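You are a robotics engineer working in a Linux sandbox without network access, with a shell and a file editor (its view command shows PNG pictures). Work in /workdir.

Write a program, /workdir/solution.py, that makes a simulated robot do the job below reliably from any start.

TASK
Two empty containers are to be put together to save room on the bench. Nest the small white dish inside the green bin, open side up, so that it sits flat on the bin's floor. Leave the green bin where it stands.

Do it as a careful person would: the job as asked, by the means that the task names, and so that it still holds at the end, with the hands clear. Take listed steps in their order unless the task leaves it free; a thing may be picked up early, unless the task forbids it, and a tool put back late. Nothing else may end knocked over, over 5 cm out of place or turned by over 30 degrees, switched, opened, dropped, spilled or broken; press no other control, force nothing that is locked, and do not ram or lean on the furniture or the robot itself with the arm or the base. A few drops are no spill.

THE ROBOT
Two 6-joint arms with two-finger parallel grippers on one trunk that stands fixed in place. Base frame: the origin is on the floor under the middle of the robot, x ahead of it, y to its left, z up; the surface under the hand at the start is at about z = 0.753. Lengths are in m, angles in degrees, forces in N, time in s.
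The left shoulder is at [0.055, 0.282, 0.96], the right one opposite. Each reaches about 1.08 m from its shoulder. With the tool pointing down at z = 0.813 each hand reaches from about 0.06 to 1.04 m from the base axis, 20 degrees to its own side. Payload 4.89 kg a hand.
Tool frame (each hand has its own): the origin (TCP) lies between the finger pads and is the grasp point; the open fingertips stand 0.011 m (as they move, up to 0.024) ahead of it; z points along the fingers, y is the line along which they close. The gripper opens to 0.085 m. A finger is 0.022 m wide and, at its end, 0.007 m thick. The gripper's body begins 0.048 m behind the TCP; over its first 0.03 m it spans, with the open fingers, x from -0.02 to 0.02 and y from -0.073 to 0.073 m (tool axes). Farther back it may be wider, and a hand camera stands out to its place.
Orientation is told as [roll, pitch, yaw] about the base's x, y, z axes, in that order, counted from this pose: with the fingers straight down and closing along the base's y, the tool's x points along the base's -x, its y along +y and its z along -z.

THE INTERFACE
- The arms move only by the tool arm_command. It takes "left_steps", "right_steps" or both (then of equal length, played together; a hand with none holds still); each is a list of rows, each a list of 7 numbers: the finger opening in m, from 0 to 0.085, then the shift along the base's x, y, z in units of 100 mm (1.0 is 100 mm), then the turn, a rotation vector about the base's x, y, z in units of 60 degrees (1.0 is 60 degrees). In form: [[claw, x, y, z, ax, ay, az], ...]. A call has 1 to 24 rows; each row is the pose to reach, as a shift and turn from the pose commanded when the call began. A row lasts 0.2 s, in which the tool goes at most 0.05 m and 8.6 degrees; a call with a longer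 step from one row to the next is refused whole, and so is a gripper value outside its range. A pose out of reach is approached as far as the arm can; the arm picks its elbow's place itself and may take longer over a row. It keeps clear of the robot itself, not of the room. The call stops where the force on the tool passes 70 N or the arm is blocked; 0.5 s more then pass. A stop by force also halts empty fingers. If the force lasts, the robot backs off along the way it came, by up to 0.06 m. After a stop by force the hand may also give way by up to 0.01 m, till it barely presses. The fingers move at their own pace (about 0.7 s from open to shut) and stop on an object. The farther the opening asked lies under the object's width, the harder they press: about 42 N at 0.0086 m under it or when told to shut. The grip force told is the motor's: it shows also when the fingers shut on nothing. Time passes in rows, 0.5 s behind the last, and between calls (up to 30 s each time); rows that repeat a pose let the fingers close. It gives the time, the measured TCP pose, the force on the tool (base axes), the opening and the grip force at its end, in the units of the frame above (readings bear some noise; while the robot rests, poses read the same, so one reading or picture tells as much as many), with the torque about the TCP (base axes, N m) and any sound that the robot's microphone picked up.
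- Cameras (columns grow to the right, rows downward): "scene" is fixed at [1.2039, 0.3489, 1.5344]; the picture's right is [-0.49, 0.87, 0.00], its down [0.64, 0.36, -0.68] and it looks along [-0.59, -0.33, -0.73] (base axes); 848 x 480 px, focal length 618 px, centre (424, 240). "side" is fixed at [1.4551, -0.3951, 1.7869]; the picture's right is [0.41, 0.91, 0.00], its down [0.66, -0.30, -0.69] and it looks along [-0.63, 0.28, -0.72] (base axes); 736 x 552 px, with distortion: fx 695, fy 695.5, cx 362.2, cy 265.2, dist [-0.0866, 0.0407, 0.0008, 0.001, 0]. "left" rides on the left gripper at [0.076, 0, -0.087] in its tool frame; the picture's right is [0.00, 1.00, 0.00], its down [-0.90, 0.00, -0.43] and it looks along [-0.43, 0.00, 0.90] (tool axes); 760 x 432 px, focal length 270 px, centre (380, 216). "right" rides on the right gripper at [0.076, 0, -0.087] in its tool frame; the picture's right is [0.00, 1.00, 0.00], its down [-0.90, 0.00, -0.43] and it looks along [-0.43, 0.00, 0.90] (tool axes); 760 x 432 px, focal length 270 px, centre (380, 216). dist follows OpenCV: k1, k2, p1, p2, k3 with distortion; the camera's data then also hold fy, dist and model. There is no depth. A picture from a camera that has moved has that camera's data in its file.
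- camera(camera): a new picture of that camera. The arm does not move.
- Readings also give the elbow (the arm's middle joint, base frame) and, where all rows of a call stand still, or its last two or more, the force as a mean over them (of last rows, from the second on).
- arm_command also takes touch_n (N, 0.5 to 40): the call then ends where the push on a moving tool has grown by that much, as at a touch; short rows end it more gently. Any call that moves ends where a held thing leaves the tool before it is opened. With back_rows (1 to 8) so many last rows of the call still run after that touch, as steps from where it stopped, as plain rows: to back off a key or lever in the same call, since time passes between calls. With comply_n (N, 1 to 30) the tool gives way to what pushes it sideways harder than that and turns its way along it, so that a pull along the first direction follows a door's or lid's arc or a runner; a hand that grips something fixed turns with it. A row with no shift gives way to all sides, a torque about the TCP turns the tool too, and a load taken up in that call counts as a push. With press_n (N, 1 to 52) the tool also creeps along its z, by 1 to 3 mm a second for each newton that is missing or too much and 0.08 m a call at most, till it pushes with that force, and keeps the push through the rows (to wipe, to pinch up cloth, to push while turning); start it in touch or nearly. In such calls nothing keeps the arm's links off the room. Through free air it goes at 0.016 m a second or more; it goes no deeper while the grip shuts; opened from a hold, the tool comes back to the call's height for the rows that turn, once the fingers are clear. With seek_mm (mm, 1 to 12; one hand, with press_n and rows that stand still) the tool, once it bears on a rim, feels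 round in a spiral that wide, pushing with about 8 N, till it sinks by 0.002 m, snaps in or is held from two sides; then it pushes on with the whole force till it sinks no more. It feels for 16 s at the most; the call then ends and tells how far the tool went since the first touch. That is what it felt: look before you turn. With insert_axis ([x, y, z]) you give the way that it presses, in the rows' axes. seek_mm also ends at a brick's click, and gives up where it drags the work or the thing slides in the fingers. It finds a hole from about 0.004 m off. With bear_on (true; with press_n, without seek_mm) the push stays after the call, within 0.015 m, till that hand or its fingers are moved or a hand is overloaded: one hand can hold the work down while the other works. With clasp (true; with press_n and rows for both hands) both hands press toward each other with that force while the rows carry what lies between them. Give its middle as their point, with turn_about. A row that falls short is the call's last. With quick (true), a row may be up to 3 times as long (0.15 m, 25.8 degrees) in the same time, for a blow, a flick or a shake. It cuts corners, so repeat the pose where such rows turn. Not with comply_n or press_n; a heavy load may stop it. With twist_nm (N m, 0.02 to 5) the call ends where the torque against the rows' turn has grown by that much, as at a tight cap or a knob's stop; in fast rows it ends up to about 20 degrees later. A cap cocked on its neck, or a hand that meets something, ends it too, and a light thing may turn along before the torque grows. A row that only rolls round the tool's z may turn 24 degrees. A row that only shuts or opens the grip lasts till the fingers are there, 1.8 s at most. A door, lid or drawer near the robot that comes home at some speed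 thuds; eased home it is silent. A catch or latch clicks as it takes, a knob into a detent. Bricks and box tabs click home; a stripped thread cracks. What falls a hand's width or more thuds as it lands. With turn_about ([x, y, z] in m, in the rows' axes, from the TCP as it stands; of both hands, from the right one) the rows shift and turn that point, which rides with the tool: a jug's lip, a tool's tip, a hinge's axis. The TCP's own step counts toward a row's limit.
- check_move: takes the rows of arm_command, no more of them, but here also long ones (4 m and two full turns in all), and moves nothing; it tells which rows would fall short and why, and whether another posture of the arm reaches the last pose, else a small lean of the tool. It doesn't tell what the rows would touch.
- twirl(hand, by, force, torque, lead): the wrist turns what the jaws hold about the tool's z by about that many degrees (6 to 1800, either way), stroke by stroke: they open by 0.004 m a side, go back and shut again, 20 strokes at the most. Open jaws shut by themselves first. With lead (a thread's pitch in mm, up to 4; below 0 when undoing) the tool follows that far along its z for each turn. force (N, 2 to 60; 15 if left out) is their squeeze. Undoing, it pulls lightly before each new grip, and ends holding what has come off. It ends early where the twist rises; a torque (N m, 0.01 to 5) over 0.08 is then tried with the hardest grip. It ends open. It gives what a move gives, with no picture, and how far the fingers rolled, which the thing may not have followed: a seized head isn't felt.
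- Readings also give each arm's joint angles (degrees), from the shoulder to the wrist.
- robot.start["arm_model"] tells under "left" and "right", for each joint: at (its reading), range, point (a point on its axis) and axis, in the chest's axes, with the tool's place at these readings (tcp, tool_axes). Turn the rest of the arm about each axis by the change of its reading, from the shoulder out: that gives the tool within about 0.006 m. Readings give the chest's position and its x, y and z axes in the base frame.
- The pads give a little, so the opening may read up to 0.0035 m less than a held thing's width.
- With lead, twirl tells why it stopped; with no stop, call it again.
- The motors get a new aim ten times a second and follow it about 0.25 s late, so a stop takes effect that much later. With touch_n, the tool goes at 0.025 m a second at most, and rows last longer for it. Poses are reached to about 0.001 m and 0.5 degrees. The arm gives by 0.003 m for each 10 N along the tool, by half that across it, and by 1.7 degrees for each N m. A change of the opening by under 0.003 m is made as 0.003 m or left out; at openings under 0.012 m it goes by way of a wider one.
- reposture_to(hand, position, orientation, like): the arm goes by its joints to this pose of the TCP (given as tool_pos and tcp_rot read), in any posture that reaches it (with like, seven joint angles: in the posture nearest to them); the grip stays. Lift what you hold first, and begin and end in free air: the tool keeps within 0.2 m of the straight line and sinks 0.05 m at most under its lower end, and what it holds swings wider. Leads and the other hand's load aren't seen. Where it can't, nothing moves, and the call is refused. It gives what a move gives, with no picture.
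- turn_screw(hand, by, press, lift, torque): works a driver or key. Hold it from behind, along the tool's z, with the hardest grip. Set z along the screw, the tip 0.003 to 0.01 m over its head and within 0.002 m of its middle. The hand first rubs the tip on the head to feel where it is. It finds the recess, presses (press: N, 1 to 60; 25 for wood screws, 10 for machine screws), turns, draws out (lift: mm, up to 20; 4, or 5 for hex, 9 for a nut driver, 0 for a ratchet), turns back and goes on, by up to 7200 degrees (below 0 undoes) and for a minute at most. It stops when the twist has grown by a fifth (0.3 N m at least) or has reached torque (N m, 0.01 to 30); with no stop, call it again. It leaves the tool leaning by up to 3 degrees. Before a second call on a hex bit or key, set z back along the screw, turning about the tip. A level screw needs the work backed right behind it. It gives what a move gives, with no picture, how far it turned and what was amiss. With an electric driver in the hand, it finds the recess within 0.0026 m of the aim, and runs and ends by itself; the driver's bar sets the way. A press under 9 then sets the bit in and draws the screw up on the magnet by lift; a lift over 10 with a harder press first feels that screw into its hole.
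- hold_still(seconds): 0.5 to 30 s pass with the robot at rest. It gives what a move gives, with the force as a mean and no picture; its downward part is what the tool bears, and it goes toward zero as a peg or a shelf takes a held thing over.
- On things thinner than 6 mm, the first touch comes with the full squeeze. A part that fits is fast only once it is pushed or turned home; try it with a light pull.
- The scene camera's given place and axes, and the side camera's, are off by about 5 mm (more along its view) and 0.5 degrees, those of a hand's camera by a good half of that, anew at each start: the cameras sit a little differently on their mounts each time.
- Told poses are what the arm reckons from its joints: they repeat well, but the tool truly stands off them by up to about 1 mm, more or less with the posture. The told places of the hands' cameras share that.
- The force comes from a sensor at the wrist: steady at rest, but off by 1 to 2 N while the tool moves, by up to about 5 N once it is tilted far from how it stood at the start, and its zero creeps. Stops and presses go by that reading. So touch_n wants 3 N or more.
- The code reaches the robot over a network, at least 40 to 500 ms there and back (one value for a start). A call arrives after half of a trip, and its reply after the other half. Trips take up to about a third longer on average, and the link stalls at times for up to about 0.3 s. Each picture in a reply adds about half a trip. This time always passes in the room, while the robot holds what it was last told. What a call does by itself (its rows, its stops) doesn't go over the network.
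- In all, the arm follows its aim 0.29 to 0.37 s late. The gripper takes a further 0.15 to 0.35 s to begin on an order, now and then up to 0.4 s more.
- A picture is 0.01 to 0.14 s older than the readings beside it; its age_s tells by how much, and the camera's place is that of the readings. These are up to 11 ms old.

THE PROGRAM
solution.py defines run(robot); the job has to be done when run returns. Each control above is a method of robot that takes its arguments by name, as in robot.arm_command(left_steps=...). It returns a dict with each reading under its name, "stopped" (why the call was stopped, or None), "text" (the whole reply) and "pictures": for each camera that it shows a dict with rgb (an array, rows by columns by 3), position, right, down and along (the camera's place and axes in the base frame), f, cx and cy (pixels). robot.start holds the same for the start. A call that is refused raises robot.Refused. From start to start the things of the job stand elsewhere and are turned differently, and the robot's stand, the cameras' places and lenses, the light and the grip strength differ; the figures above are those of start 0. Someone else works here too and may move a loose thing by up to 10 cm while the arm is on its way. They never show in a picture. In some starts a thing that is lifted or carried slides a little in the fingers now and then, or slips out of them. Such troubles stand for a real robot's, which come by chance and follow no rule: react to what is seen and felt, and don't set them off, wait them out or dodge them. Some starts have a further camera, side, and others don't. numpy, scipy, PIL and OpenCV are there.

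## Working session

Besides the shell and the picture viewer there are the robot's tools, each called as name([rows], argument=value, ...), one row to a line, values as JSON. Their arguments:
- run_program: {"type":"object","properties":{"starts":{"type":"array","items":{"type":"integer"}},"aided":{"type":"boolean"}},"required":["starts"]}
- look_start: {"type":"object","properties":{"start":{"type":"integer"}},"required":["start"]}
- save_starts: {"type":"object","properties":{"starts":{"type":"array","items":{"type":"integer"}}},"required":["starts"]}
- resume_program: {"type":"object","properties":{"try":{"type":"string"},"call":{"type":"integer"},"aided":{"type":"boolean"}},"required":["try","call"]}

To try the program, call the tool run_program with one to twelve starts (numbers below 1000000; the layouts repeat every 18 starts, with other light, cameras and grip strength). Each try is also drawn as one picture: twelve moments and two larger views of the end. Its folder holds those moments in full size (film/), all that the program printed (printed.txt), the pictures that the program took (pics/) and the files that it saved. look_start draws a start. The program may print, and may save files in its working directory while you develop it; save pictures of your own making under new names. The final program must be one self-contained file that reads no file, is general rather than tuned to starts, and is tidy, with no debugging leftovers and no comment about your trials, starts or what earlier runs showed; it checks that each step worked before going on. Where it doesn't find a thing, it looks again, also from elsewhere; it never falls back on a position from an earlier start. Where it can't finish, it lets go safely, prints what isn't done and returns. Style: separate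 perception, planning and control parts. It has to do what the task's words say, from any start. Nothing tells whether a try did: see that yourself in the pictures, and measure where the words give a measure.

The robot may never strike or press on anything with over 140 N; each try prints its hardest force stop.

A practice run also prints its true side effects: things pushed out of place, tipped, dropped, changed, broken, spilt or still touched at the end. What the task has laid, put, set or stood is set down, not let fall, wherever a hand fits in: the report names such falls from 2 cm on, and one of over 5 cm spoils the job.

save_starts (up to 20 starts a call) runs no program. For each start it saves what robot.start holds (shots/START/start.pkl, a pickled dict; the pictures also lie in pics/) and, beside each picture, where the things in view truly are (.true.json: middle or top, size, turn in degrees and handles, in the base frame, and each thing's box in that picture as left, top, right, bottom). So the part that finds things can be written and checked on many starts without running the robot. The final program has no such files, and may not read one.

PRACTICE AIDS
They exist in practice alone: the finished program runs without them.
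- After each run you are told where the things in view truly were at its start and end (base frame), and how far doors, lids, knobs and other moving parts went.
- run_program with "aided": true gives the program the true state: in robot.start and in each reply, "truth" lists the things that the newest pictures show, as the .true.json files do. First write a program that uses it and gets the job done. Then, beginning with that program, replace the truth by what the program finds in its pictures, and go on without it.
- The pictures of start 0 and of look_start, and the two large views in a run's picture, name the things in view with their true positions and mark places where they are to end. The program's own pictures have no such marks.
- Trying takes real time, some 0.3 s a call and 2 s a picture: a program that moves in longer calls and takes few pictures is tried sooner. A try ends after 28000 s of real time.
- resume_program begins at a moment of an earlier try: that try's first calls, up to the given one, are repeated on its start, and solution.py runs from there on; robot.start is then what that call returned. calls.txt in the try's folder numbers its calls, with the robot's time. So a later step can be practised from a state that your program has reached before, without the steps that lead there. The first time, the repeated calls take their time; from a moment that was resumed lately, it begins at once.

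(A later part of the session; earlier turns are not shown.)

```bash
cd /workdir; cat src/b_perc.py
```

```text
# ---------------------------------------------------------------------------- perception

def ramp(values, low, high):
    return np.clip((values - low) / (high - low), 0, 1)


class View:
    """One picture with its camera, its colour maps and the part of it that the fingers leave free."""

    def __init__(self, picture, finger_parts=()):
        self.position = np.array(picture["position"], float)
        self.axes = np.array([picture[name] for name in ("right", "down", "along")], float)
        self.focal = np.array([picture["f"], picture.get("fy", picture["f"])], float)
        self.centre = np.array([picture["cx"], picture["cy"]], float) - 0.5
        self.distortion = picture.get("dist")
        rgb = cv2.GaussianBlur(np.asarray(picture["rgb"], np.float32), (0, 0), 0.6) + 4
        red, green, blue = np.moveaxis(rgb, 2, 0)
        least = rgb.min(axis=2)
        bright = max(np.percentile(least, 98), 160)
        self.brightness = {"green": np.log(green), "red": np.log(red), "white": np.log(green)}
        self.colour = {"green": ramp(green / np.maximum(red, blue), 1.10, 1.22),
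                       "red": ramp(red / np.maximum(green, blue), 1.5, 2.0),
                       "blue": ramp(blue / red, 1.3, 1.7) * (blue > green),
                       "white": ramp(least / rgb.max(axis=2), 0.62, 0.74) * ramp(least / bright, 0.26, 0.40)}
        self.colour["white"] *= 1 - self.colour["green"]
        self.near = {name: cv2.dilate(match, np.ones((5, 5), np.uint8)) for name, match in self.colour.items()}
        self.free = np.ones(least.shape, np.float32)
        for part in finger_parts:
            hull = cv2.convexHull(self.pixels(part).round().astype(np.int32))
            cv2.fillConvexPoly(self.free, hull, 0)
        self.free = cv2.erode(self.free, np.ones((11, 11), np.uint8))

    def pixels(self, points):
        local = (points - self.position) @ self.axes.T
        plane = local[..., :2] / np.maximum(local[..., 2:], 1e-3)
        if self.distortion is not None:
            k1, k2, p1, p2, k3 = self.distortion
            x, y = np.moveaxis(np.clip(plane, -1.2, 1.2), -1, 0)
            r2 = x * x + y * y
            radial = 1 + r2 * (k1 + r2 * (k2 + r2 * k3))
            plane = np.stack([x * radial + 2 * p1 * x * y + p2 * (r2 + 2 * x * x),
                              y * radial + p1 * (r2 + 2 * y * y) + 2 * p2 * x * y], axis=-1)
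        return plane * self.focal + self.centre

    @staticmethod
    def read(image, pixels):
        return ndimage.map_coordinates(image, [pixels[..., 1], pixels[..., 0]], order=1)


def hidden_by(tub_pose, points, eye):
    """Which points a bin at this pose hides from the eye."""
    into = np.linalg.inv(tub_pose)
    points, eye = transform(into, points), transform(into, eye)
    share = np.clip((BIN.height - points[..., 2:]) / (eye[2] - points[..., 2:]), 0, 1)
    ray = (eye - points) * share
    outside = [BIN.distance(points + t * ray) > -BIN.wall / 2 for t in (0, 0.35, 0.7, 1)]
    return np.any(outside, axis=0) & ~np.all(outside, axis=0)


def visible(view, points, bins=()):
    seen = view.read(view.free, view.pixels(points)) > 0.5
    for pose in bins:
        seen &= ~hidden_by(pose, points, view.position)
    return seen


def level_candidates(view, tub, colour, z, area, count):
    """Likely poses of a level tub with its underside at height z: where its rim shows as a bright line."""
    cell = 0.002
    middle, radius = area
    steps = np.arange(-radius, radius, cell)
    xs, ys = np.meshgrid(steps, steps)
    pixels = view.pixels(np.stack([middle[0] + xs, middle[1] + ys, 0 * xs + z + tub.height], axis=-1))
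    free = view.read(view.free, pixels)
    layers = np.dstack([view.read(view.brightness[colour], pixels), view.read(view.colour[colour], pixels) * free, free])
    size, centre = len(steps), radius / cell
    a, b = (int(round((side - tub.wall) / 2 / cell)) for side in (tub.length, tub.width))
    scores = []
    yaws = np.arange(0, 180, 3)
    for yaw in yaws:
        spin = cv2.getRotationMatrix2D((centre, centre), float(yaw), 1)
        light, match, free = np.moveaxis(cv2.warpAffine(layers, spin, (size, size)), 2, 0)
        gate = cv2.dilate(match, np.ones((3, 3))) * (cv2.erode(free, np.ones((7, 7))) > 0.9)
        sides = []
        for axis, half, span in ((1, a, (1, 2 * b - 7)), (0, b, (2 * a - 7, 1))):
            ridge = light - np.maximum(np.roll(light, 2, axis), np.roll(light, -2, axis))
            line = cv2.blur(cv2.dilate(np.clip(ridge / 0.12, -0.3, 1) * gate, np.ones((3, 1) if axis == 0 else (1, 3))), span)
            sides += [np.roll(line, half, axis), np.roll(line, -half, axis)]
        score = np.mean(sides, axis=0) * cv2.blur(np.ascontiguousarray(match), (2 * a - 5, 2 * b - 5))
        scores.append(cv2.warpAffine(score, spin, (size, size), flags=cv2.INTER_LINEAR | cv2.WARP_INVERSE_MAP))
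    best, which = np.max(scores, axis=0), np.argmax(scores, axis=0)
    poses = []
    for _ in range(count):
        row, col = np.unravel_index(np.argmax(best), best.shape)
        poses.append(flat_pose(middle[0] + steps[col], middle[1] + steps[row], np.radians(yaws[which[row, col]]), z))
        cv2.circle(best, (int(col), int(row)), 6, -1.0, -1)
    return poses


@dataclass
class Fit:
    pose: np.ndarray
    seen: float         # share of the rim that is in view
    found: float        # share of that where a bright line runs along it

    @property
    def quality(self):
        return self.found * min(1, self.seen / 0.8) ** 0.5

    @property
    def good(self):
        return self.found > 0.7 and self.seen > 0.4


def rim_ridges(view, tub, colour, pose, search, bins):
    """For each rim point: how far across the rim the nearest bright line lies, and whether there is one."""
    points, normals = tub.rim()
    points, tangents = transform(pose, points), np.cross(UP, normals) @ pose[:3, :3].T
    pixels = view.pixels(points)
    along = view.pixels(points + 0.001 * tangents) - pixels
    across = along[:, ::-1] * [1, -1] / np.linalg.norm(along, axis=1, keepdims=True)
    scale = view.focal[0] / ((points - view.position) @ view.axes[2]).clip(0.02)
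    offsets = np.linspace(-1, 1, 41) * np.maximum(search * scale, 2.0)[:, None]
    flank = np.maximum(0.0028 * scale, 2.0)[:, None]
    spots = [pixels[:, None] + (offsets + side * flank)[..., None] * across[:, None] for side in (0, -1, 1)]
    light = [sum(view.read(view.brightness[colour], spot + k * along[:, None]) for k in (-1, 0, 1)) / 3 for spot in spots]
    ridge = (light[0] - np.maximum(light[1], light[2])) * view.read(view.near[colour], spots[0])
    ridge *= np.minimum(view.read(view.free, spots[1]), view.read(view.free, spots[2])) > 0.5
    peak = np.argmax(ridge * (1 - 0.4 * np.linspace(-1, 1, 41) ** 2), axis=1)
    rows = np.arange(len(points))
    seen = visible(view, points, bins)
    return pixels + offsets[rows, peak, None] * across, across, scale, seen, seen & (ridge[rows, peak] > 0.035)


def nudged(pose, change):
    return pose @ make_pose(change[:3], turn(change[3:]))


EVIDENCE = 0.15             # weight of one rim point, since neighbours err alike
# How far a fit may stray from its guess, as shifts and turns along the tub's own axes.
LEVEL = np.array([0.05, 0.05, 0.002, 0.003, 0.003, 0.5])
ANY_HEIGHT = np.array([0.05, 0.05, 0.05, 0.003, 0.003, 0.5])
ANY_TILT = np.array([0.01, 0.01, 0.01, 0.1, 0.1, 0.1])


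def fit_rim(views, tub, colour, guess, play=LEVEL, searches=(0.008, 0.004, 0.002), bins=()):
    """Move the guess till the tub's rim lies on the bright lines of the pictures."""
    rim, change = tub.rim()[0], np.zeros(6)

    def misses(change, marks):
        points = transform(nudged(guess, change), rim)
        return np.concatenate([((view.pixels(points) - spots) * across).sum(axis=1)[hit] / np.maximum(0.0008 * scale[hit], 0.8)
                               for view, (spots, across, scale, _, hit) in zip(views, marks)])

    for search in searches:
        marks = [rim_ridges(view, tub, colour, nudged(guess, change), search, bins) for view in views]
        if sum(mark[4].sum() for mark in marks) < 12:
            return Fit(guess, 0.0, 0.0)
        for _ in range(5):
            miss = misses(change, marks)
            slope = np.column_stack([(misses(change + step, marks) - miss) / 1e-5 for step in np.eye(6) * 1e-5])
            weighted = slope.T * EVIDENCE / (1 + (miss * 0.002 / search) ** 2)
            change = change - np.linalg.solve(weighted @ slope + np.diag(play ** -2.0), weighted @ miss + change / play ** 2)
    seen = np.array([mark[3] for mark in marks])
    on_line = (np.abs(misses(change, marks)) < 1.5).sum()
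    return Fit(nudged(guess, change), seen.any(axis=0).mean(), on_line / seen.sum())


def find_level(view, tub, colour, z, area, bins=()):
    fits = [fit_rim([view], tub, colour, guess, searches=(0.005, 0.002), bins=bins)
            for guess in level_candidates(view, tub, colour, z, area, 4)]
    return max(fits, key=lambda fit: fit.quality)


def find_level_tub(views, tub, colour, z, area, bins=(), least=0.7):
    """The pose of a level tub that fits all the pictures best, or None."""
    guesses = [find_level(view, tub, colour, z, area, bins) for view in views]
    fits = [fit_rim(views, tub, colour, guess.pose, bins=bins) for guess in guesses if guess.found > 0.4]
    fits = [fit for fit in fits if fit.found > least and fit.seen > 0.35 and abs(fit.pose[2, 3] - z) < 0.012]
    if not fits:
        return None
    pose = max(fits, key=lambda fit: fit.quality).pose
    return flat_pose(pose[0, 3], pose[1, 3], yaw_of(pose), z)


def camera_shift(views, tools, bin_pose):
    """How far a hand camera stands off its given place (tool axes), from views of the bin at several wrist turns."""
    rows, places = [], []
    for view, tool in zip(views, tools):
        fit = fit_rim([view], BIN, "green", bin_pose, ANY_HEIGHT)
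        if fit.good:
            rows.append(np.hstack([np.eye(3)[:, :2], -tool[:3, :3]]))
            places.append(fit.pose[:3, 3] - bin_pose[:3, 3])
    if len(rows) < 2:
        return None
    matrix = np.vstack([*rows, 0.15 * np.eye(5)[2:]])
    wanted = np.concatenate([*places, np.zeros(3)])
    solution = np.linalg.lstsq(matrix, wanted, rcond=None)[0]
    agree = np.abs(matrix @ solution - wanted).max() < 0.003
    return solution[2:] if agree and np.linalg.norm(solution[2:]) < 0.015 else None


def silhouettes(view, middles, rotations):
    """Points round the outline that the dish shows to the camera, for many poses at once."""
    sight = middles - view.position
    sight /= np.linalg.norm(sight, axis=1, keepdims=True)
    first = np.cross(sight, view.axes[1])
    first /= np.linalg.norm(first, axis=1, keepdims=True)
    angles = np.linspace(0, 2 * np.pi, 16, endpoint=False)[:, None]
    outward = (np.cos(angles) * first[:, None] + np.sin(angles) * np.cross(sight, first)[:, None]) @ rotations
    core = np.sign(outward) * [DISH.length / 2 - DISH.corner, DISH.width / 2 - DISH.corner, DISH.height / 2]
    core[..., :2] += DISH.corner * outward[..., :2] / (np.linalg.norm(outward[..., :2], axis=-1, keepdims=True) + 1e-9)
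    corners = core @ rotations.transpose(0, 2, 1)
    sides = np.roll(corners, -1, axis=1) - corners
    normals = np.cross(sides, sight[:, None])
    lengths = np.linalg.norm(normals, axis=-1) + 1e-9
    ends = np.cumsum(lengths, axis=1)
    marks = ends[:, -1:] * (np.arange(40) + 0.5) / 40
    side = (marks[:, :, None] > ends[:, None, :]).sum(axis=2)
    rows = np.arange(len(middles))[:, None]
    share = 1 - (ends[rows, side] - marks) / lengths[rows, side]
    points = middles[:, None] + corners[rows, side] + share[..., None] * sides[rows, side]
    return points, normals[rows, side] / lengths[rows, side, None], ends[:, -1]


def outline_scores(views, bins, middles, rotations, blur):
    """How much of the dish's outline has white inside and something else outside, for many poses at once."""
    total = np.zeros(len(middles))
    for view in views:
        points, normals, length = silhouettes(view, middles, rotations)
        scale = view.focal[0] / np.linalg.norm(middles.mean(axis=0) - view.position)
        white = cv2.GaussianBlur(view.colour["white"], (0, 0), 0.6 * blur * scale)
        inner, outer = points - blur * normals, points + blur * normals
        within, without = view.read(white, view.pixels(inner)), view.read(white, view.pixels(outer))
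        seen = visible(view, inner, bins)
        total += length * (seen * (within - without - 0.5 * (1 - within))).mean(axis=1)
    solid = middles[:, None] + (DISH_SHELL[::3] - DISH_MIDDLE) @ rotations.transpose(0, 2, 1)
    faults = np.maximum(BENCH_Z - 0.002 - solid[..., 2].min(axis=1), 0)
    for pose in bins:
        local = transform(np.linalg.inv(pose), solid)
        depth, side = np.maximum(BIN.height - local[..., 2], 0), BIN.distance(local) + BIN.wall / 2
        faults += np.minimum(np.minimum(depth, side).max(axis=1), np.minimum(depth, -side).max(axis=1)).clip(0)
    return total / len(views) / (2 * (DISH.length + DISH.width)) - 20 * faults


def white_places(views, bins, area):
    """Points over the bench that look white in every picture that sees them and have green near them."""
    middle, radius = area
    steps = np.arange(-radius, radius, 0.006)
    points = np.stack(np.meshgrid(middle[0] + steps, middle[1] + steps, BENCH_Z + np.arange(0.012, 0.08, 0.009)), axis=-1)
    points = points.reshape(-1, 3)
    votes, against, framed = np.zeros((3, len(points)))
    for view in views:
        pixels, seen = view.pixels(points), visible(view, points, bins)
        reach = int(0.11 * view.focal[0] / (view.position[2] - BENCH_Z))
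        white = view.read(view.colour["white"], pixels) > 0.5
        votes += seen & white
        against += seen & ~white
        framed += (seen & white) * view.read(cv2.blur(view.colour["green"], (reach, reach)), pixels)
    keep = (votes >= 2) & (against == 0)
    return points[keep], (framed[keep] / votes[keep]) ** 3 + 1e-9


def hollowness(views, bins, dish):
    """How much darker it is just inside the rim than on it, and from how many rim points that is told."""
    rim, inner = (transform(dish, DISH.outline(DISH.height, inset)[0]) for inset in (DISH.wall / 2, DISH.wall + 0.0025))
    steps = []
    for view in views:
        sight = view.position - middle_of(dish)
        if sight @ dish[:3, 2] > 0.3 * np.linalg.norm(sight):
            seen = visible(view, rim, bins) & visible(view, inner, bins)
            on, under = (view.read(view.brightness["white"], view.pixels(points[seen])) for points in (rim, inner))
            steps += list(on - under)
    return (np.mean(np.clip(steps, -0.1, 0.3)), len(steps)) if steps else (0.0, 0)


HOLLOW = 0.04
TURNED_OVER = make_pose(UP * DISH.height, np.diag([1.0, -1.0, -1.0]))


def find_fallen_dish(views, bins, area):
    """The dish's pose however it lies, or None: first from its outlines, then which of its sides is open."""
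    places, weights = white_places(views, bins, area)
    if not len(places):
        return None
    random = np.random.default_rng(0)
    middles = places[random.choice(len(places), 6000, p=weights / weights.sum())]
    rotations = Rotation.from_quat(random.normal(size=(len(middles), 4))).as_matrix()
    for blur, keep, spread in ((0.007, 200, 0.006), (0.006, 150, 0.005), (0.005, 100, 0.004), (0.004, 70, 0.003),
                               (0.004, 50, 0.002), (0.003, 30, 0.0015), (0.003, 15, 0.001), (0.002, 8, 0.0006)):
        best = np.argsort(-outline_scores(views, bins, middles, rotations, blur))[:keep]
        parents = np.resize(best, 1500)
        noise = random.normal(size=(len(parents), 6)) * spread * (np.arange(len(parents)) >= keep)[:, None]
        middles, rotations = middles[parents] + noise[:, :3], turn(noise[:, 3:] * 35) @ rotations[parents]
    scores = outline_scores(views, bins, middles, rotations, 0.002)
    best = np.argmax(scores)
    if scores[best] < 0.2:
        return None
    pose = make_pose(middles[best] - rotations[best] @ DISH_MIDDLE, rotations[best])
    sides = [pose, pose @ TURNED_OVER]
    votes = [(depth - HOLLOW) * count for depth, count in (hollowness(views, bins, side) for side in sides)]
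    pose = sides[int(np.argmax(votes))]
    facing = [view for view in views if (view.position - middle_of(pose)) @ pose[:3, 2] > 0.08]
    fit = fit_rim(facing, DISH, "white", pose, ANY_TILT * 0.3, (0.003, 0.002), bins) if facing else None
    return fit.pose if fit and fit.good else pose


def shows_dish(view, dish, bins):
    """Whether the picture is white where the dish should be."""
    points = transform(dish, DISH.outline(DISH.height / 2, 0.004)[0])
    seen = visible(view, points, bins)
    return seen.sum() < 10 or view.read(view.colour["white"], view.pixels(points[seen])).mean() > 0.7


class Clutter:
    """Where the bench is not bare, with a cautious height for each colour of thing."""
    CELL = 0.004
    HEIGHTS = {"white": 0.012, "blue": 0.032, "other": 0.085}

    def __init__(self, views, scene, area):
        middle, radius = area
        self.origin = np.array(middle) - radius
        steps = np.arange(0, 2 * radius, self.CELL)
        xs, ys = np.meshgrid(self.origin[0] + steps, self.origin[1] + steps)
        cells = np.stack([xs, ys, 0 * xs + BENCH_Z], axis=-1)
        shown = {name: np.zeros(xs.shape, bool) for name in ("green", "white", "blue", "any")}
        for view in views:
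            pixels, dish = view.pixels(cells), np.zeros_like(view.free)
            cv2.fillConvexPoly(dish, cv2.convexHull(view.pixels(transform(scene.dish, DISH_SHELL)).astype(np.int32)), 1)
            seen = visible(view, cells, scene.bins) & (view.read(cv2.dilate(dish, np.ones((9, 9))), pixels) < 0.5)
            shown["any"] |= seen
            for name in ("green", "white", "blue"):
                shown[name] |= seen & (view.read(view.near[name], pixels) > 0.5)
        taken = shown["any"] & ~shown["green"]
        for pose in scene.bins:
            taken &= BIN.distance(transform(np.linalg.inv(pose), cells)) > 0.005
        blue = ndimage.binary_fill_holes(ndimage.binary_closing(shown["blue"], iterations=2))
        masks = {"white": taken, "blue": taken & blue, "other": ndimage.binary_opening(taken & ~blue & ~shown["white"])}
        self.distances = {name: ndimage.distance_transform_edt(~np.pad(mask, 1, constant_values=True))[1:-1, 1:-1] * self.CELL
                          for name, mask in masks.items()}

    def room(self, points):
        cells = (points[:, :2] - self.origin) / self.CELL
        return min(np.hypot(View.read(self.distances[name], cells), np.maximum(points[:, 2] - BENCH_Z - height, 0)).min()
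                   for name, height in self.HEIGHTS.items())


def find_lying_dish(views, scene, area):
    """The dish's pose if it lies level and open side up on the bench or in the green bin, else None."""
    pose = find_level_tub(views, DISH, "white", BENCH_Z + FLOOR_THICKNESS / 2, area, scene.bins)
    if pose is None or hollowness(views, scene.bins, pose)[0] < HOLLOW:
        return None
    ground = scene.ground(middle_of(pose))
    fit = fit_rim(views, DISH, "white", shifted(pose, UP * (ground - pose[2, 3])), ANY_TILT, (0.003, 0.002), scene.bins)
    if not fit.good or fit.seen < 0.6:
        return None
    if tilt_of(fit.pose) < LEVEL_TILT / 2 and abs(fit.pose[2, 3] - ground) < 0.004:
        return flat_pose(fit.pose[0, 3], fit.pose[1, 3], yaw_of(fit.pose), ground)
    return fit.pose
```

```bash
cd /workdir; cat src/c_plan.py src/d_hand.py
```

```text
# ------------------------------------------------------------------------------ planning

PINCH_OPENING = 0.018       # between the pads as they go down over the wall
RELEASE_OPENING = 0.013
TIP_HEIGHT = 0.0045         # of the lowest fingertip corner over the dish's underside
LEANS = np.radians([0, 6, -6, 12, -12, 17, 22, -20, 28, -28, 36, -36, 44, -44, 52, -52, 60, -60])
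LEAN_LIMITS = np.radians([-15, 27])     # when setting down; above zero the hand camera rises
MAX_PITCH = np.radians(53)
CARRY_Z = BENCH_Z + BIN.height + 0.014  # of the lowest point of the hand and its load
MIN_ROOM = 0.003
MAX_SPIN = np.radians(168)
MIN_SLACK = 0.004           # what is kept of the arm's full stretch
MIN_WRIST_Z = BENCH_Z + 0.18
LOOK_Z = BENCH_Z + 0.225


class ArmModel:
    """Tells how near a tool pose brings an arm to its full stretch and to the end of its last joint."""

    def __init__(self, start, side):
        model = start["arm_model"][side]
        axes, origin = np.array(start["chest axes"]), np.array(start["chest position"])
        point = np.array(model["point"]) @ axes + origin
        tcp = np.array(model["tcp"]) @ axes + origin
        across, forward, along = (np.array(model["axis"]) @ axes)[[1, 5, 6]]
        self.side = side
        self.base = point[0]
        self.tool_length = abs((point[5] - tcp) @ along)
        self.wrist_length = abs((point[6] - point[5]) @ forward)
        self.offset = (point[6] - self.base) @ across
        self.full_stretch = sum(np.linalg.norm(np.cross(point[b] - point[a], across)) for a, b in ((1, 3), (3, 4)))

    def _wrist(self, poses):
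        along = poses[..., :3, 2]
        centre = poses[..., :3, 3] - self.tool_length * along - self.base
        radius = np.hypot(centre[..., 0], centre[..., 1])
        heading = np.arctan2(centre[..., 1], centre[..., 0]) - np.arcsin(self.offset / radius)
        across = np.stack([-np.sin(heading), np.cos(heading), 0 * heading], axis=-1)
        link = np.cross(along, across)
        link /= np.linalg.norm(link, axis=-1, keepdims=True)
        return centre - self.wrist_length * link - self.offset * across, link

    def slack(self, poses):
        return self.full_stretch - np.linalg.norm(self._wrist(poses)[0], axis=-1)

    def spin(self, poses):
        link = self._wrist(poses)[1]
        return np.arctan2(-(link * poses[..., :3, 1]).sum(-1), -(link * poses[..., :3, 0]).sum(-1))

    def reaches(self, poses):
        wrist_z = np.minimum(self._wrist(poses)[0][..., 2] + self.base[2], poses[..., 2, 3] - self.tool_length * poses[..., 2, 2])
        return (self.slack(poses) >= MIN_SLACK) & (np.abs(self.spin(poses)) <= MAX_SPIN) & (wrist_z >= MIN_WRIST_Z)

    def with_spin(self, pose, spin):
        return pose @ make_pose(np.zeros(3), turn(UP * (self.spin(pose) - spin)))


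def free_path(arm, begin, end, count=40):
    """Tool poses from begin to end that turn the way the last joint allows."""
    swing = np.cross(begin[:3, 2], end[:3, 2])
    swing *= np.arccos(np.clip(begin[:3, 2] @ end[:3, 2], -1, 1)) / max(np.linalg.norm(swing), 1e-9)
    path = []
    for t in np.linspace(0, 1, count):
        pose = make_pose((1 - t) * begin[:3, 3] + t * end[:3, 3], turn(t * swing) @ begin[:3, :3])
        path.append(arm.with_spin(pose, (1 - t) * arm.spin(begin) + t * arm.spin(end)))
    return path


def look_pose(arm, target, yaw):
    """An upright tool pose over the target, or as near to that as the arm comes with ease."""
    pose = make_pose([target[0], target[1], LOOK_Z], turn(UP * yaw) @ TOOL_DOWN)
    inward = (arm.base - pose[:3, 3]) * [1, 1, 0]
    while arm.slack(pose) < 0.012:
        pose = shifted(pose, 0.005 * inward / np.linalg.norm(inward))
    return pose


def shortfall(value, wanted):
    return np.maximum(1 - value / wanted, 0) ** 2


def reach_cost(arm, tools, shift):
    """Cost of tool poses that are come to from the shift away; infinite if out of reach."""
    raised = tools.copy()
    raised[..., :3, 3] += shift
    cost = shortfall(arm.slack(raised), 0.025) + shortfall(np.pi - np.abs(arm.spin(tools)), 0.7)
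    return np.where(arm.reaches(tools) & arm.reaches(raised), cost, np.inf)


@dataclass
class Grasp:
    """A hold on the dish: the tool's pose in the dish's frame and the finger openings that go with it."""
    tool: np.ndarray
    cost: float = 0.0
    opening: float = PINCH_OPENING
    release: float = RELEASE_OPENING
    width: float = DISH.wall

    @property
    def lean(self):
        return np.arctan2(self.tool[2, 0], -self.tool[2, 2])

    @property
    def depth(self):
        """How far the fingertips reach down the dish's wall."""
        return DISH.height - lowest(self.tool, finger_points(self.width))

    def load(self):
        """Points of the hand and the dish, in the tool frame."""
        return np.vstack([hand_points(self.release), transform(np.linalg.inv(self.tool), DISH_SHELL)])

    def touchdown(self):
        """The dish's pose as it meets the ground, against its pose at rest: tilted if the tool can't lean so far."""
        excess = self.lean - np.clip(self.lean, *LEAN_LIMITS)
        pose = make_pose(np.zeros(3), turn(-excess * self.tool[:3, 1]))
        points = transform(pose, DISH_SHELL)
        foot = np.argmin(points[:, 2])
        return shifted(pose, DISH_SHELL[foot] - points[foot])


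def same_hold(a, b):
    """Whether the dish hangs alike in both holds, apart from a slide straight down."""
    moved = transform(a.touchdown() @ a.tool @ np.linalg.inv(b.tool), DISH_SHELL) - transform(a.touchdown(), DISH_SHELL)
    return np.abs(moved[:, :2]).max() < 0.004 and np.ptp(moved[:, 2]) < 0.005


@lru_cache
def wall_pinches():
    """Grasps with one finger on each side of a wall, the least leaning first."""
    walls = [(sign * np.eye(3)[0], DISH.length, DISH.width) for sign in (1, -1)]
    walls += [(sign * np.eye(3)[1], DISH.width, DISH.length) for sign in (1, -1)]
    depth = DISH.height - TIP_HEIGHT
    grasps = []
    for lean, (normal, across, along), slide, flip in product(LEANS, walls, (0, -1, 1), (1, -1)):
        closing = flip * normal
        upright = np.column_stack([np.cross(closing, -UP), closing, -UP])
        rotation = upright @ turn([0, lean, 0])
        corner, slope = PAD_HALF_WIDTH * np.cos(lean), np.tan(abs(lean))
        covered = np.array([max(-corner, corner - depth / max(slope, 1e-9)), corner + depth * slope])
        play = min(along / 2 - DISH.corner - 0.003 - np.ptp(covered) / 2, 0.018)
        tip = normal * (across - DISH.wall) / 2 + upright[:, 0] * (np.sign(lean) * covered.mean() + slide * play)
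        tip[2] = TIP_HEIGHT + PAD_HALF_WIDTH * abs(np.sin(lean))
        cost = 0.6 * min((lean / np.radians(22)) ** 2, abs(lean) / np.radians(22)) + 0.25 * abs(slide)
        grasps.append(Grasp(make_pose(tip - tip_ahead(DISH.wall) * rotation[:, 2], rotation), cost))
    return sorted(grasps, key=lambda grasp: grasp.cost)


def standoff(dish, grasp):
    """The shift from the grasp pose to where the hand waits clear of the dish and the bins."""
    tool = dish @ grasp.tool
    direction = UP if tilt_of(dish) < np.radians(20) else -tool[:3, 2]
    clear_z = max(CARRY_Z, transform(dish, DISH_SHELL)[:, 2].max() + 0.025)
    return direction * (clear_z - lowest(tool, hand_points(grasp.opening))) / direction[2]


def raised_to_carry(tool, grasp):
    return shifted(tool, UP * (CARRY_Z - lowest(tool, grasp.load())))


def pick_cost(arm, grasp, scene):
    tool = scene.dish @ grasp.tool
    if -tool[2, 2] < np.cos(MAX_PITCH):
        return np.inf
    away = standoff(scene.dish, grasp)
    cost = max(reach_cost(arm, tool, away), reach_cost(arm, tool, raised_to_carry(tool, grasp)[:3, 3] - tool[:3, 3]))
    hand = transform(tool, hand_points(grasp.opening))
    if not np.isfinite(cost) or hand[:, 2].min() < scene.ground(middle_of(scene.dish)) + 0.002:
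        return np.inf
    room = min(scene.room(hand + share * away) for share in (0, 0.15, 0.3, 0.45, 0.6, 0.8))
    if room < MIN_ROOM:
        return np.inf
    if scene.clutter is not None:
        cost += 1.5 * shortfall(scene.clutter.room(hand), 0.008)
    return float(cost + grasp.cost + 3 * shortfall(room, 0.018))


def carry_path(arm, grasp, begin, end, count=40):
    """Tool poses that carry the dish just over the bins, bowed towards the arm's base as far as the reach needs."""
    change = end[:3, :3] @ begin[:3, :3].T
    yaw = np.arctan2(change[1, 0] - change[0, 1], change[0, 0] + change[1, 1])
    yaw += 2 * np.pi * np.round((arm.spin(end) - arm.spin(begin) - yaw) / (2 * np.pi))
    rest = Rotation.from_matrix(turn(-UP * yaw) @ change).as_rotvec()
    shares, load = np.linspace(0, 1, count), grasp.load()
    straight = np.array([make_pose((1 - t) * begin[:3, 3] + t * end[:3, 3], turn(t * yaw * UP) @ turn(t * rest) @ begin[:3, :3])
                         for t in shares])
    straight[:, 2, 3] = CARRY_Z - (straight[:, 2, :3] @ load.T).min(axis=1)
    inward = (arm.base - begin[:3, 3]) * [1, 1, 0]
    for bow in np.arange(0, 0.13, 0.015):
        path = straight.copy()
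        path[:, :3, 3] += bow * np.sin(np.pi * shares)[:, None] * inward / np.linalg.norm(inward)
        slack = arm.slack(path)
        if slack.min() >= min(MIN_SLACK, slack[0], slack[-1]):
            return list(path), bow
    return None, np.inf


SEATS = np.array([flat_pose(u, v, np.radians(quarter + skew), FLOOR_THICKNESS)
                  for u in np.linspace(-0.05, 0.05, 21) for v in np.linspace(-0.015, 0.015, 7)
                  for quarter in (0, 90, 180, 270) for skew in (-10, 0, 10)])


def cheapest(arm, grasp, rests, costs, coming_from):
    """Of these poses for the dish to rest in, the one that the arm serves best, and its cost."""
    tools = rests @ grasp.touchdown() @ grasp.tool
    costs = (costs + reach_cost(arm, tools, UP * (CARRY_Z - BENCH_Z))
             + 0.12 * np.abs(arm.spin(tools) - arm.spin(coming_from)))
    best = np.argmin(costs)
    return rests[best], costs[best]


def best_seat(arm, grasp, scene, coming_from):
    """The dish's best pose on the bin's floor for this hold on it, and its cost."""
    tilt = tilt_of(grasp.touchdown())
    load = np.vstack([transform(grasp.touchdown() @ grasp.tool, grasp.load()), DISH_SHELL])
    low = load[load[:, 2] < BIN.height + MIN_ROOM]
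    outline = low[cv2.convexHull(low[:, :2].astype(np.float32), returnPoints=False)[:, 0]]
    room = -BIN.distance(outline @ SEATS[:, :3, :3].transpose(0, 2, 1) + SEATS[:, None, :3, 3]).max(axis=1) - BIN.wall
    fits = room >= 0.005
    if tilt > np.radians(30) or not fits.any():
        return None, np.inf
    return cheapest(arm, grasp, scene.bin @ SEATS[fits], 4 * shortfall(room[fits], 0.022) + 8 * tilt, coming_from)


def best_turn_at(spot, arm, grasp, scene, coming_from):
    """The better of the two ways round to lay the dish at a spot on the bench, and its cost."""
    rests = np.array([spot, spot @ flat_pose(0, 0, np.pi, 0)])
    loads = [transform(rest @ grasp.touchdown() @ grasp.tool, grasp.load()) for rest in rests]
    rooms = np.array([min(scene.room(load), scene.clutter.room(load) + 0.006) for load in loads])
    costs = np.where(rooms >= 0.005, 3 * shortfall(rooms, 0.018) + 2 * tilt_of(grasp.touchdown()), np.inf)
    return cheapest(arm, grasp, rests, costs, coming_from)


@dataclass
class Plan:
    """Who takes the dish how, and where to: into the bin, or first to a handier spot on the bench."""
    arm: ArmModel
    grasp: Grasp
    spot: np.ndarray = None
    cost: float = np.inf

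    def destination(self, grasp, scene, coming_from):
        """The tool's pose for setting the dish down with the hold that it has now, and its cost."""
        if self.spot is None:
            rest, cost = best_seat(self.arm, grasp, scene, coming_from)
        else:
            rest, cost = best_turn_at(self.spot, self.arm, grasp, scene, coming_from)
        return (rest @ grasp.touchdown() @ grasp.tool if np.isfinite(cost) else None), cost


def possible_picks(arm_costs, grasps, scene):
    picks = [Plan(arm, grasp, cost=extra + pick_cost(arm, grasp, scene)) for (arm, extra), grasp in product(arm_costs, grasps)]
    return sorted((pick for pick in picks if np.isfinite(pick.cost)), key=lambda pick: pick.cost)


def best_plan(picks, scene, spot=None, bound=np.inf):
    """The cheapest way to take the dish to the bin, or to the spot; None if none is under the bound."""
    best = None
    for pick in picks:
        if pick.cost >= bound:
            break
        plan = replace(pick, spot=spot)
        tool = scene.dish @ plan.grasp.tool
        goal, cost = plan.destination(plan.grasp, scene, tool)
        plan.cost += cost
        if plan.cost < bound:
            plan.cost += 8 * carry_path(plan.arm, plan.grasp, tool, goal)[1]
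        if plan.cost < bound:
            best, bound = plan, plan.cost
    return best


def free_spots(arms, scene, count):
    """Bare places near the dish from which the arm that serves the bin takes it with ease, the best first."""
    server = max(arms, key=lambda arm: arm.slack(make_pose(scene.bin[:3, 3], TOOL_DOWN)))
    steps = np.arange(-0.24, 0.241, 0.02)
    rated = []
    for dx, dy, yaw in product(steps, steps, np.radians([0, 45, 90, 135])):
        spot = flat_pose(scene.dish[0, 3] + dx, scene.dish[1, 3] + dy, yaw_of(scene.bin) + yaw)
        slack = server.slack(make_pose(spot[:3, 3] + UP * 0.1, TOOL_DOWN))
        if slack > -0.04 and scene.ground(spot[:3, 3]) == BENCH_Z:
            points = transform(spot, DISH_SHELL)
            room = min(scene.room(points), scene.clutter.room(points))
            if room > 0.012:
                rated.append((4 * np.hypot(dx, dy) + 2 * shortfall(room, 0.035) + shortfall(slack + 0.04, 0.06), spot))
    return [spot for _, spot in sorted(rated, key=lambda entry: entry[0])[:count]]


DETOUR_COST = 2.0


def make_plan(arm_costs, scene):
    """The best next move of the dish, or None. Each arm comes with a cost for using it."""
    picks = possible_picks(arm_costs, wall_pinches(), scene)
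    best = best_plan(picks, scene)
    if not picks or scene.clutter is None or (best and best.cost < picks[0].cost + DETOUR_COST):
        return best
    arms = [arm for arm, _ in arm_costs]
    upright = [grasp for grasp in wall_pinches() if grasp.cost < 0.7]
    for spot in free_spots(arms, scene, 12):
        bound = (best.cost if best else np.inf) - DETOUR_COST
        there = best_plan(picks, scene, spot, bound)
        if there is not None:
            later = replace(scene, dish=spot)
            onward = best_plan(possible_picks([(arm, 0) for arm in arms], upright, later), later, bound=bound - there.cost)
            if onward is not None:
                best = replace(there, cost=there.cost + onward.cost + DETOUR_COST)
    return best


# ------------------------------------------------------------------------------- control

OPEN, SHUT = 0.085, 0.0
ROWS_PER_CALL = 20
CARRY_STEP = 0.02


class Hand:
    """Moves one arm along tool poses and keeps its latest readings."""

    def __init__(self, robot, side):
        self.robot, self.side = robot, side
        self.model = ArmModel(robot.start, side)
        self.reading = robot.start
        self.home = self.aim = self.pose
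        self.opening = OPEN
        self.camera_shift = np.zeros(3)
        self.calibrated = False

    @property
    def pose(self):
        rotation = Rotation.from_euler("xyz", self.reading[f"{self.side}_tcp_rot"], degrees=True)
        return make_pose(self.reading[f"{self.side}_tool_pos"], rotation.as_matrix() @ TOOL_DOWN)

    def _play(self, poses, **options):
        """One call, one row a pose. Tells whether it ran to its end and got there."""
        rows = [[self.opening, *(pose[:3, 3] - self.aim[:3, 3]) / 0.1,
                 *Rotation.from_matrix(pose[:3, :3] @ self.aim[:3, :3].T).as_rotvec(degrees=True) / 60]
                for pose in poses]
        self.reading = self.robot.arm_command(**{f"{self.side}_steps": np.array(rows).tolist()}, **options)
        miss = np.linalg.norm(self.pose[:3, 3] - poses[-1][:3, 3])
        arrived = not self.reading["stopped"] and miss < 0.005 and angle_between(self.pose, poses[-1]) < 0.05
        self.aim = poses[-1] if arrived else self.pose
        return arrived

    def follow(self, path, step=0.04, **options):
        """Go through the poses, starting and ending gently, in rows no longer than the step."""
        path = [self.aim, *path]
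        places = np.array([pose[:3, 3] for pose in path])
        lengths = [max(np.linalg.norm(b[:3, 3] - a[:3, 3]) / step, angle_between(a, b) / np.radians(7.5), 1e-6)
                   for a, b in zip(path, path[1:])]
        marks = np.concatenate([[0], np.cumsum(lengths)])
        count = int(np.ceil(marks[-1])) + 2
        pace = np.minimum(np.minimum(np.arange(1, count + 1), np.arange(count, 0, -1)), 2.5)
        times = np.minimum(np.cumsum(pace) / pace.sum() * marks[-1], marks[-1])
        rotations = Slerp(marks, Rotation.from_matrix([pose[:3, :3] for pose in path]))(times).as_matrix()
        poses = [make_pose([np.interp(t, marks, axis) for axis in places.T], rotation)
                 for t, rotation in zip(times, rotations)]
        return all(self._play(poses[i:i + ROWS_PER_CALL], **options) for i in range(0, count, ROWS_PER_CALL))

    def go(self, pose, **options):
        return self.follow(free_path(self.model, self.aim, pose), **options)

    def feel_towards(self, pose, step=0.004):
        """A slow straight move that ends at the first touch. Tells whether it got there untouched."""
        return self.follow([pose], step=step, touch_n=4.0)

    def rise_to(self, z, step=0.02):
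        return self.aim[2, 3] >= z or self.follow([shifted(self.aim, UP * (z - self.aim[2, 3]))], step=step)

    def set_fingers(self, opening):
        self.opening = opening
        self._play([self.aim] * 5)

    def holds(self, width):
        return width / 2 < self.reading[f"{self.side}_finger_gap"] + width / 20 < width + 0.004 and self.opening == SHUT

    def back_off(self, shift):
        """Withdraw along the shift till the fingers are over the bins."""
        rise = CARRY_Z + 0.01 - lowest(self.aim, hand_points(self.opening))
        if rise > 0:
            self.follow([shifted(self.aim, shift * rise / shift[2])], step=0.015)

    def let_go(self, opening):
        self.set_fingers(opening)
        self.back_off(UP)

    def park(self):
        self.back_off(UP)
        self.go(self.home)

    def look(self):
        picture = self.robot.camera(camera=self.side)["pictures"][self.side]
        gap = min(max(self.reading[f"{self.side}_finger_gap"], SHUT), OPEN)
        view = View(picture, [transform(self.pose, part.reshape(-1, 3)) for part in finger_parts(gap)])
        view.position += self.pose[:3, :3] @ self.camera_shift
        return view

    def look_from(self, pose):
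        self.opening = OPEN if self.aim[2, 3] > LOOK_Z - 0.05 else self.opening
        self.go(pose)
        return self.look()

    def calibrate(self, views, tools, bin_pose):
        """Measure how the camera sits on its mount and correct the views by that."""
        shift = camera_shift(views, tools, bin_pose)
        self.calibrated = True
        if shift is not None:
            self.camera_shift = shift
            for view, tool in zip(views, tools):
                view.position += tool[:3, :3] @ shift
```

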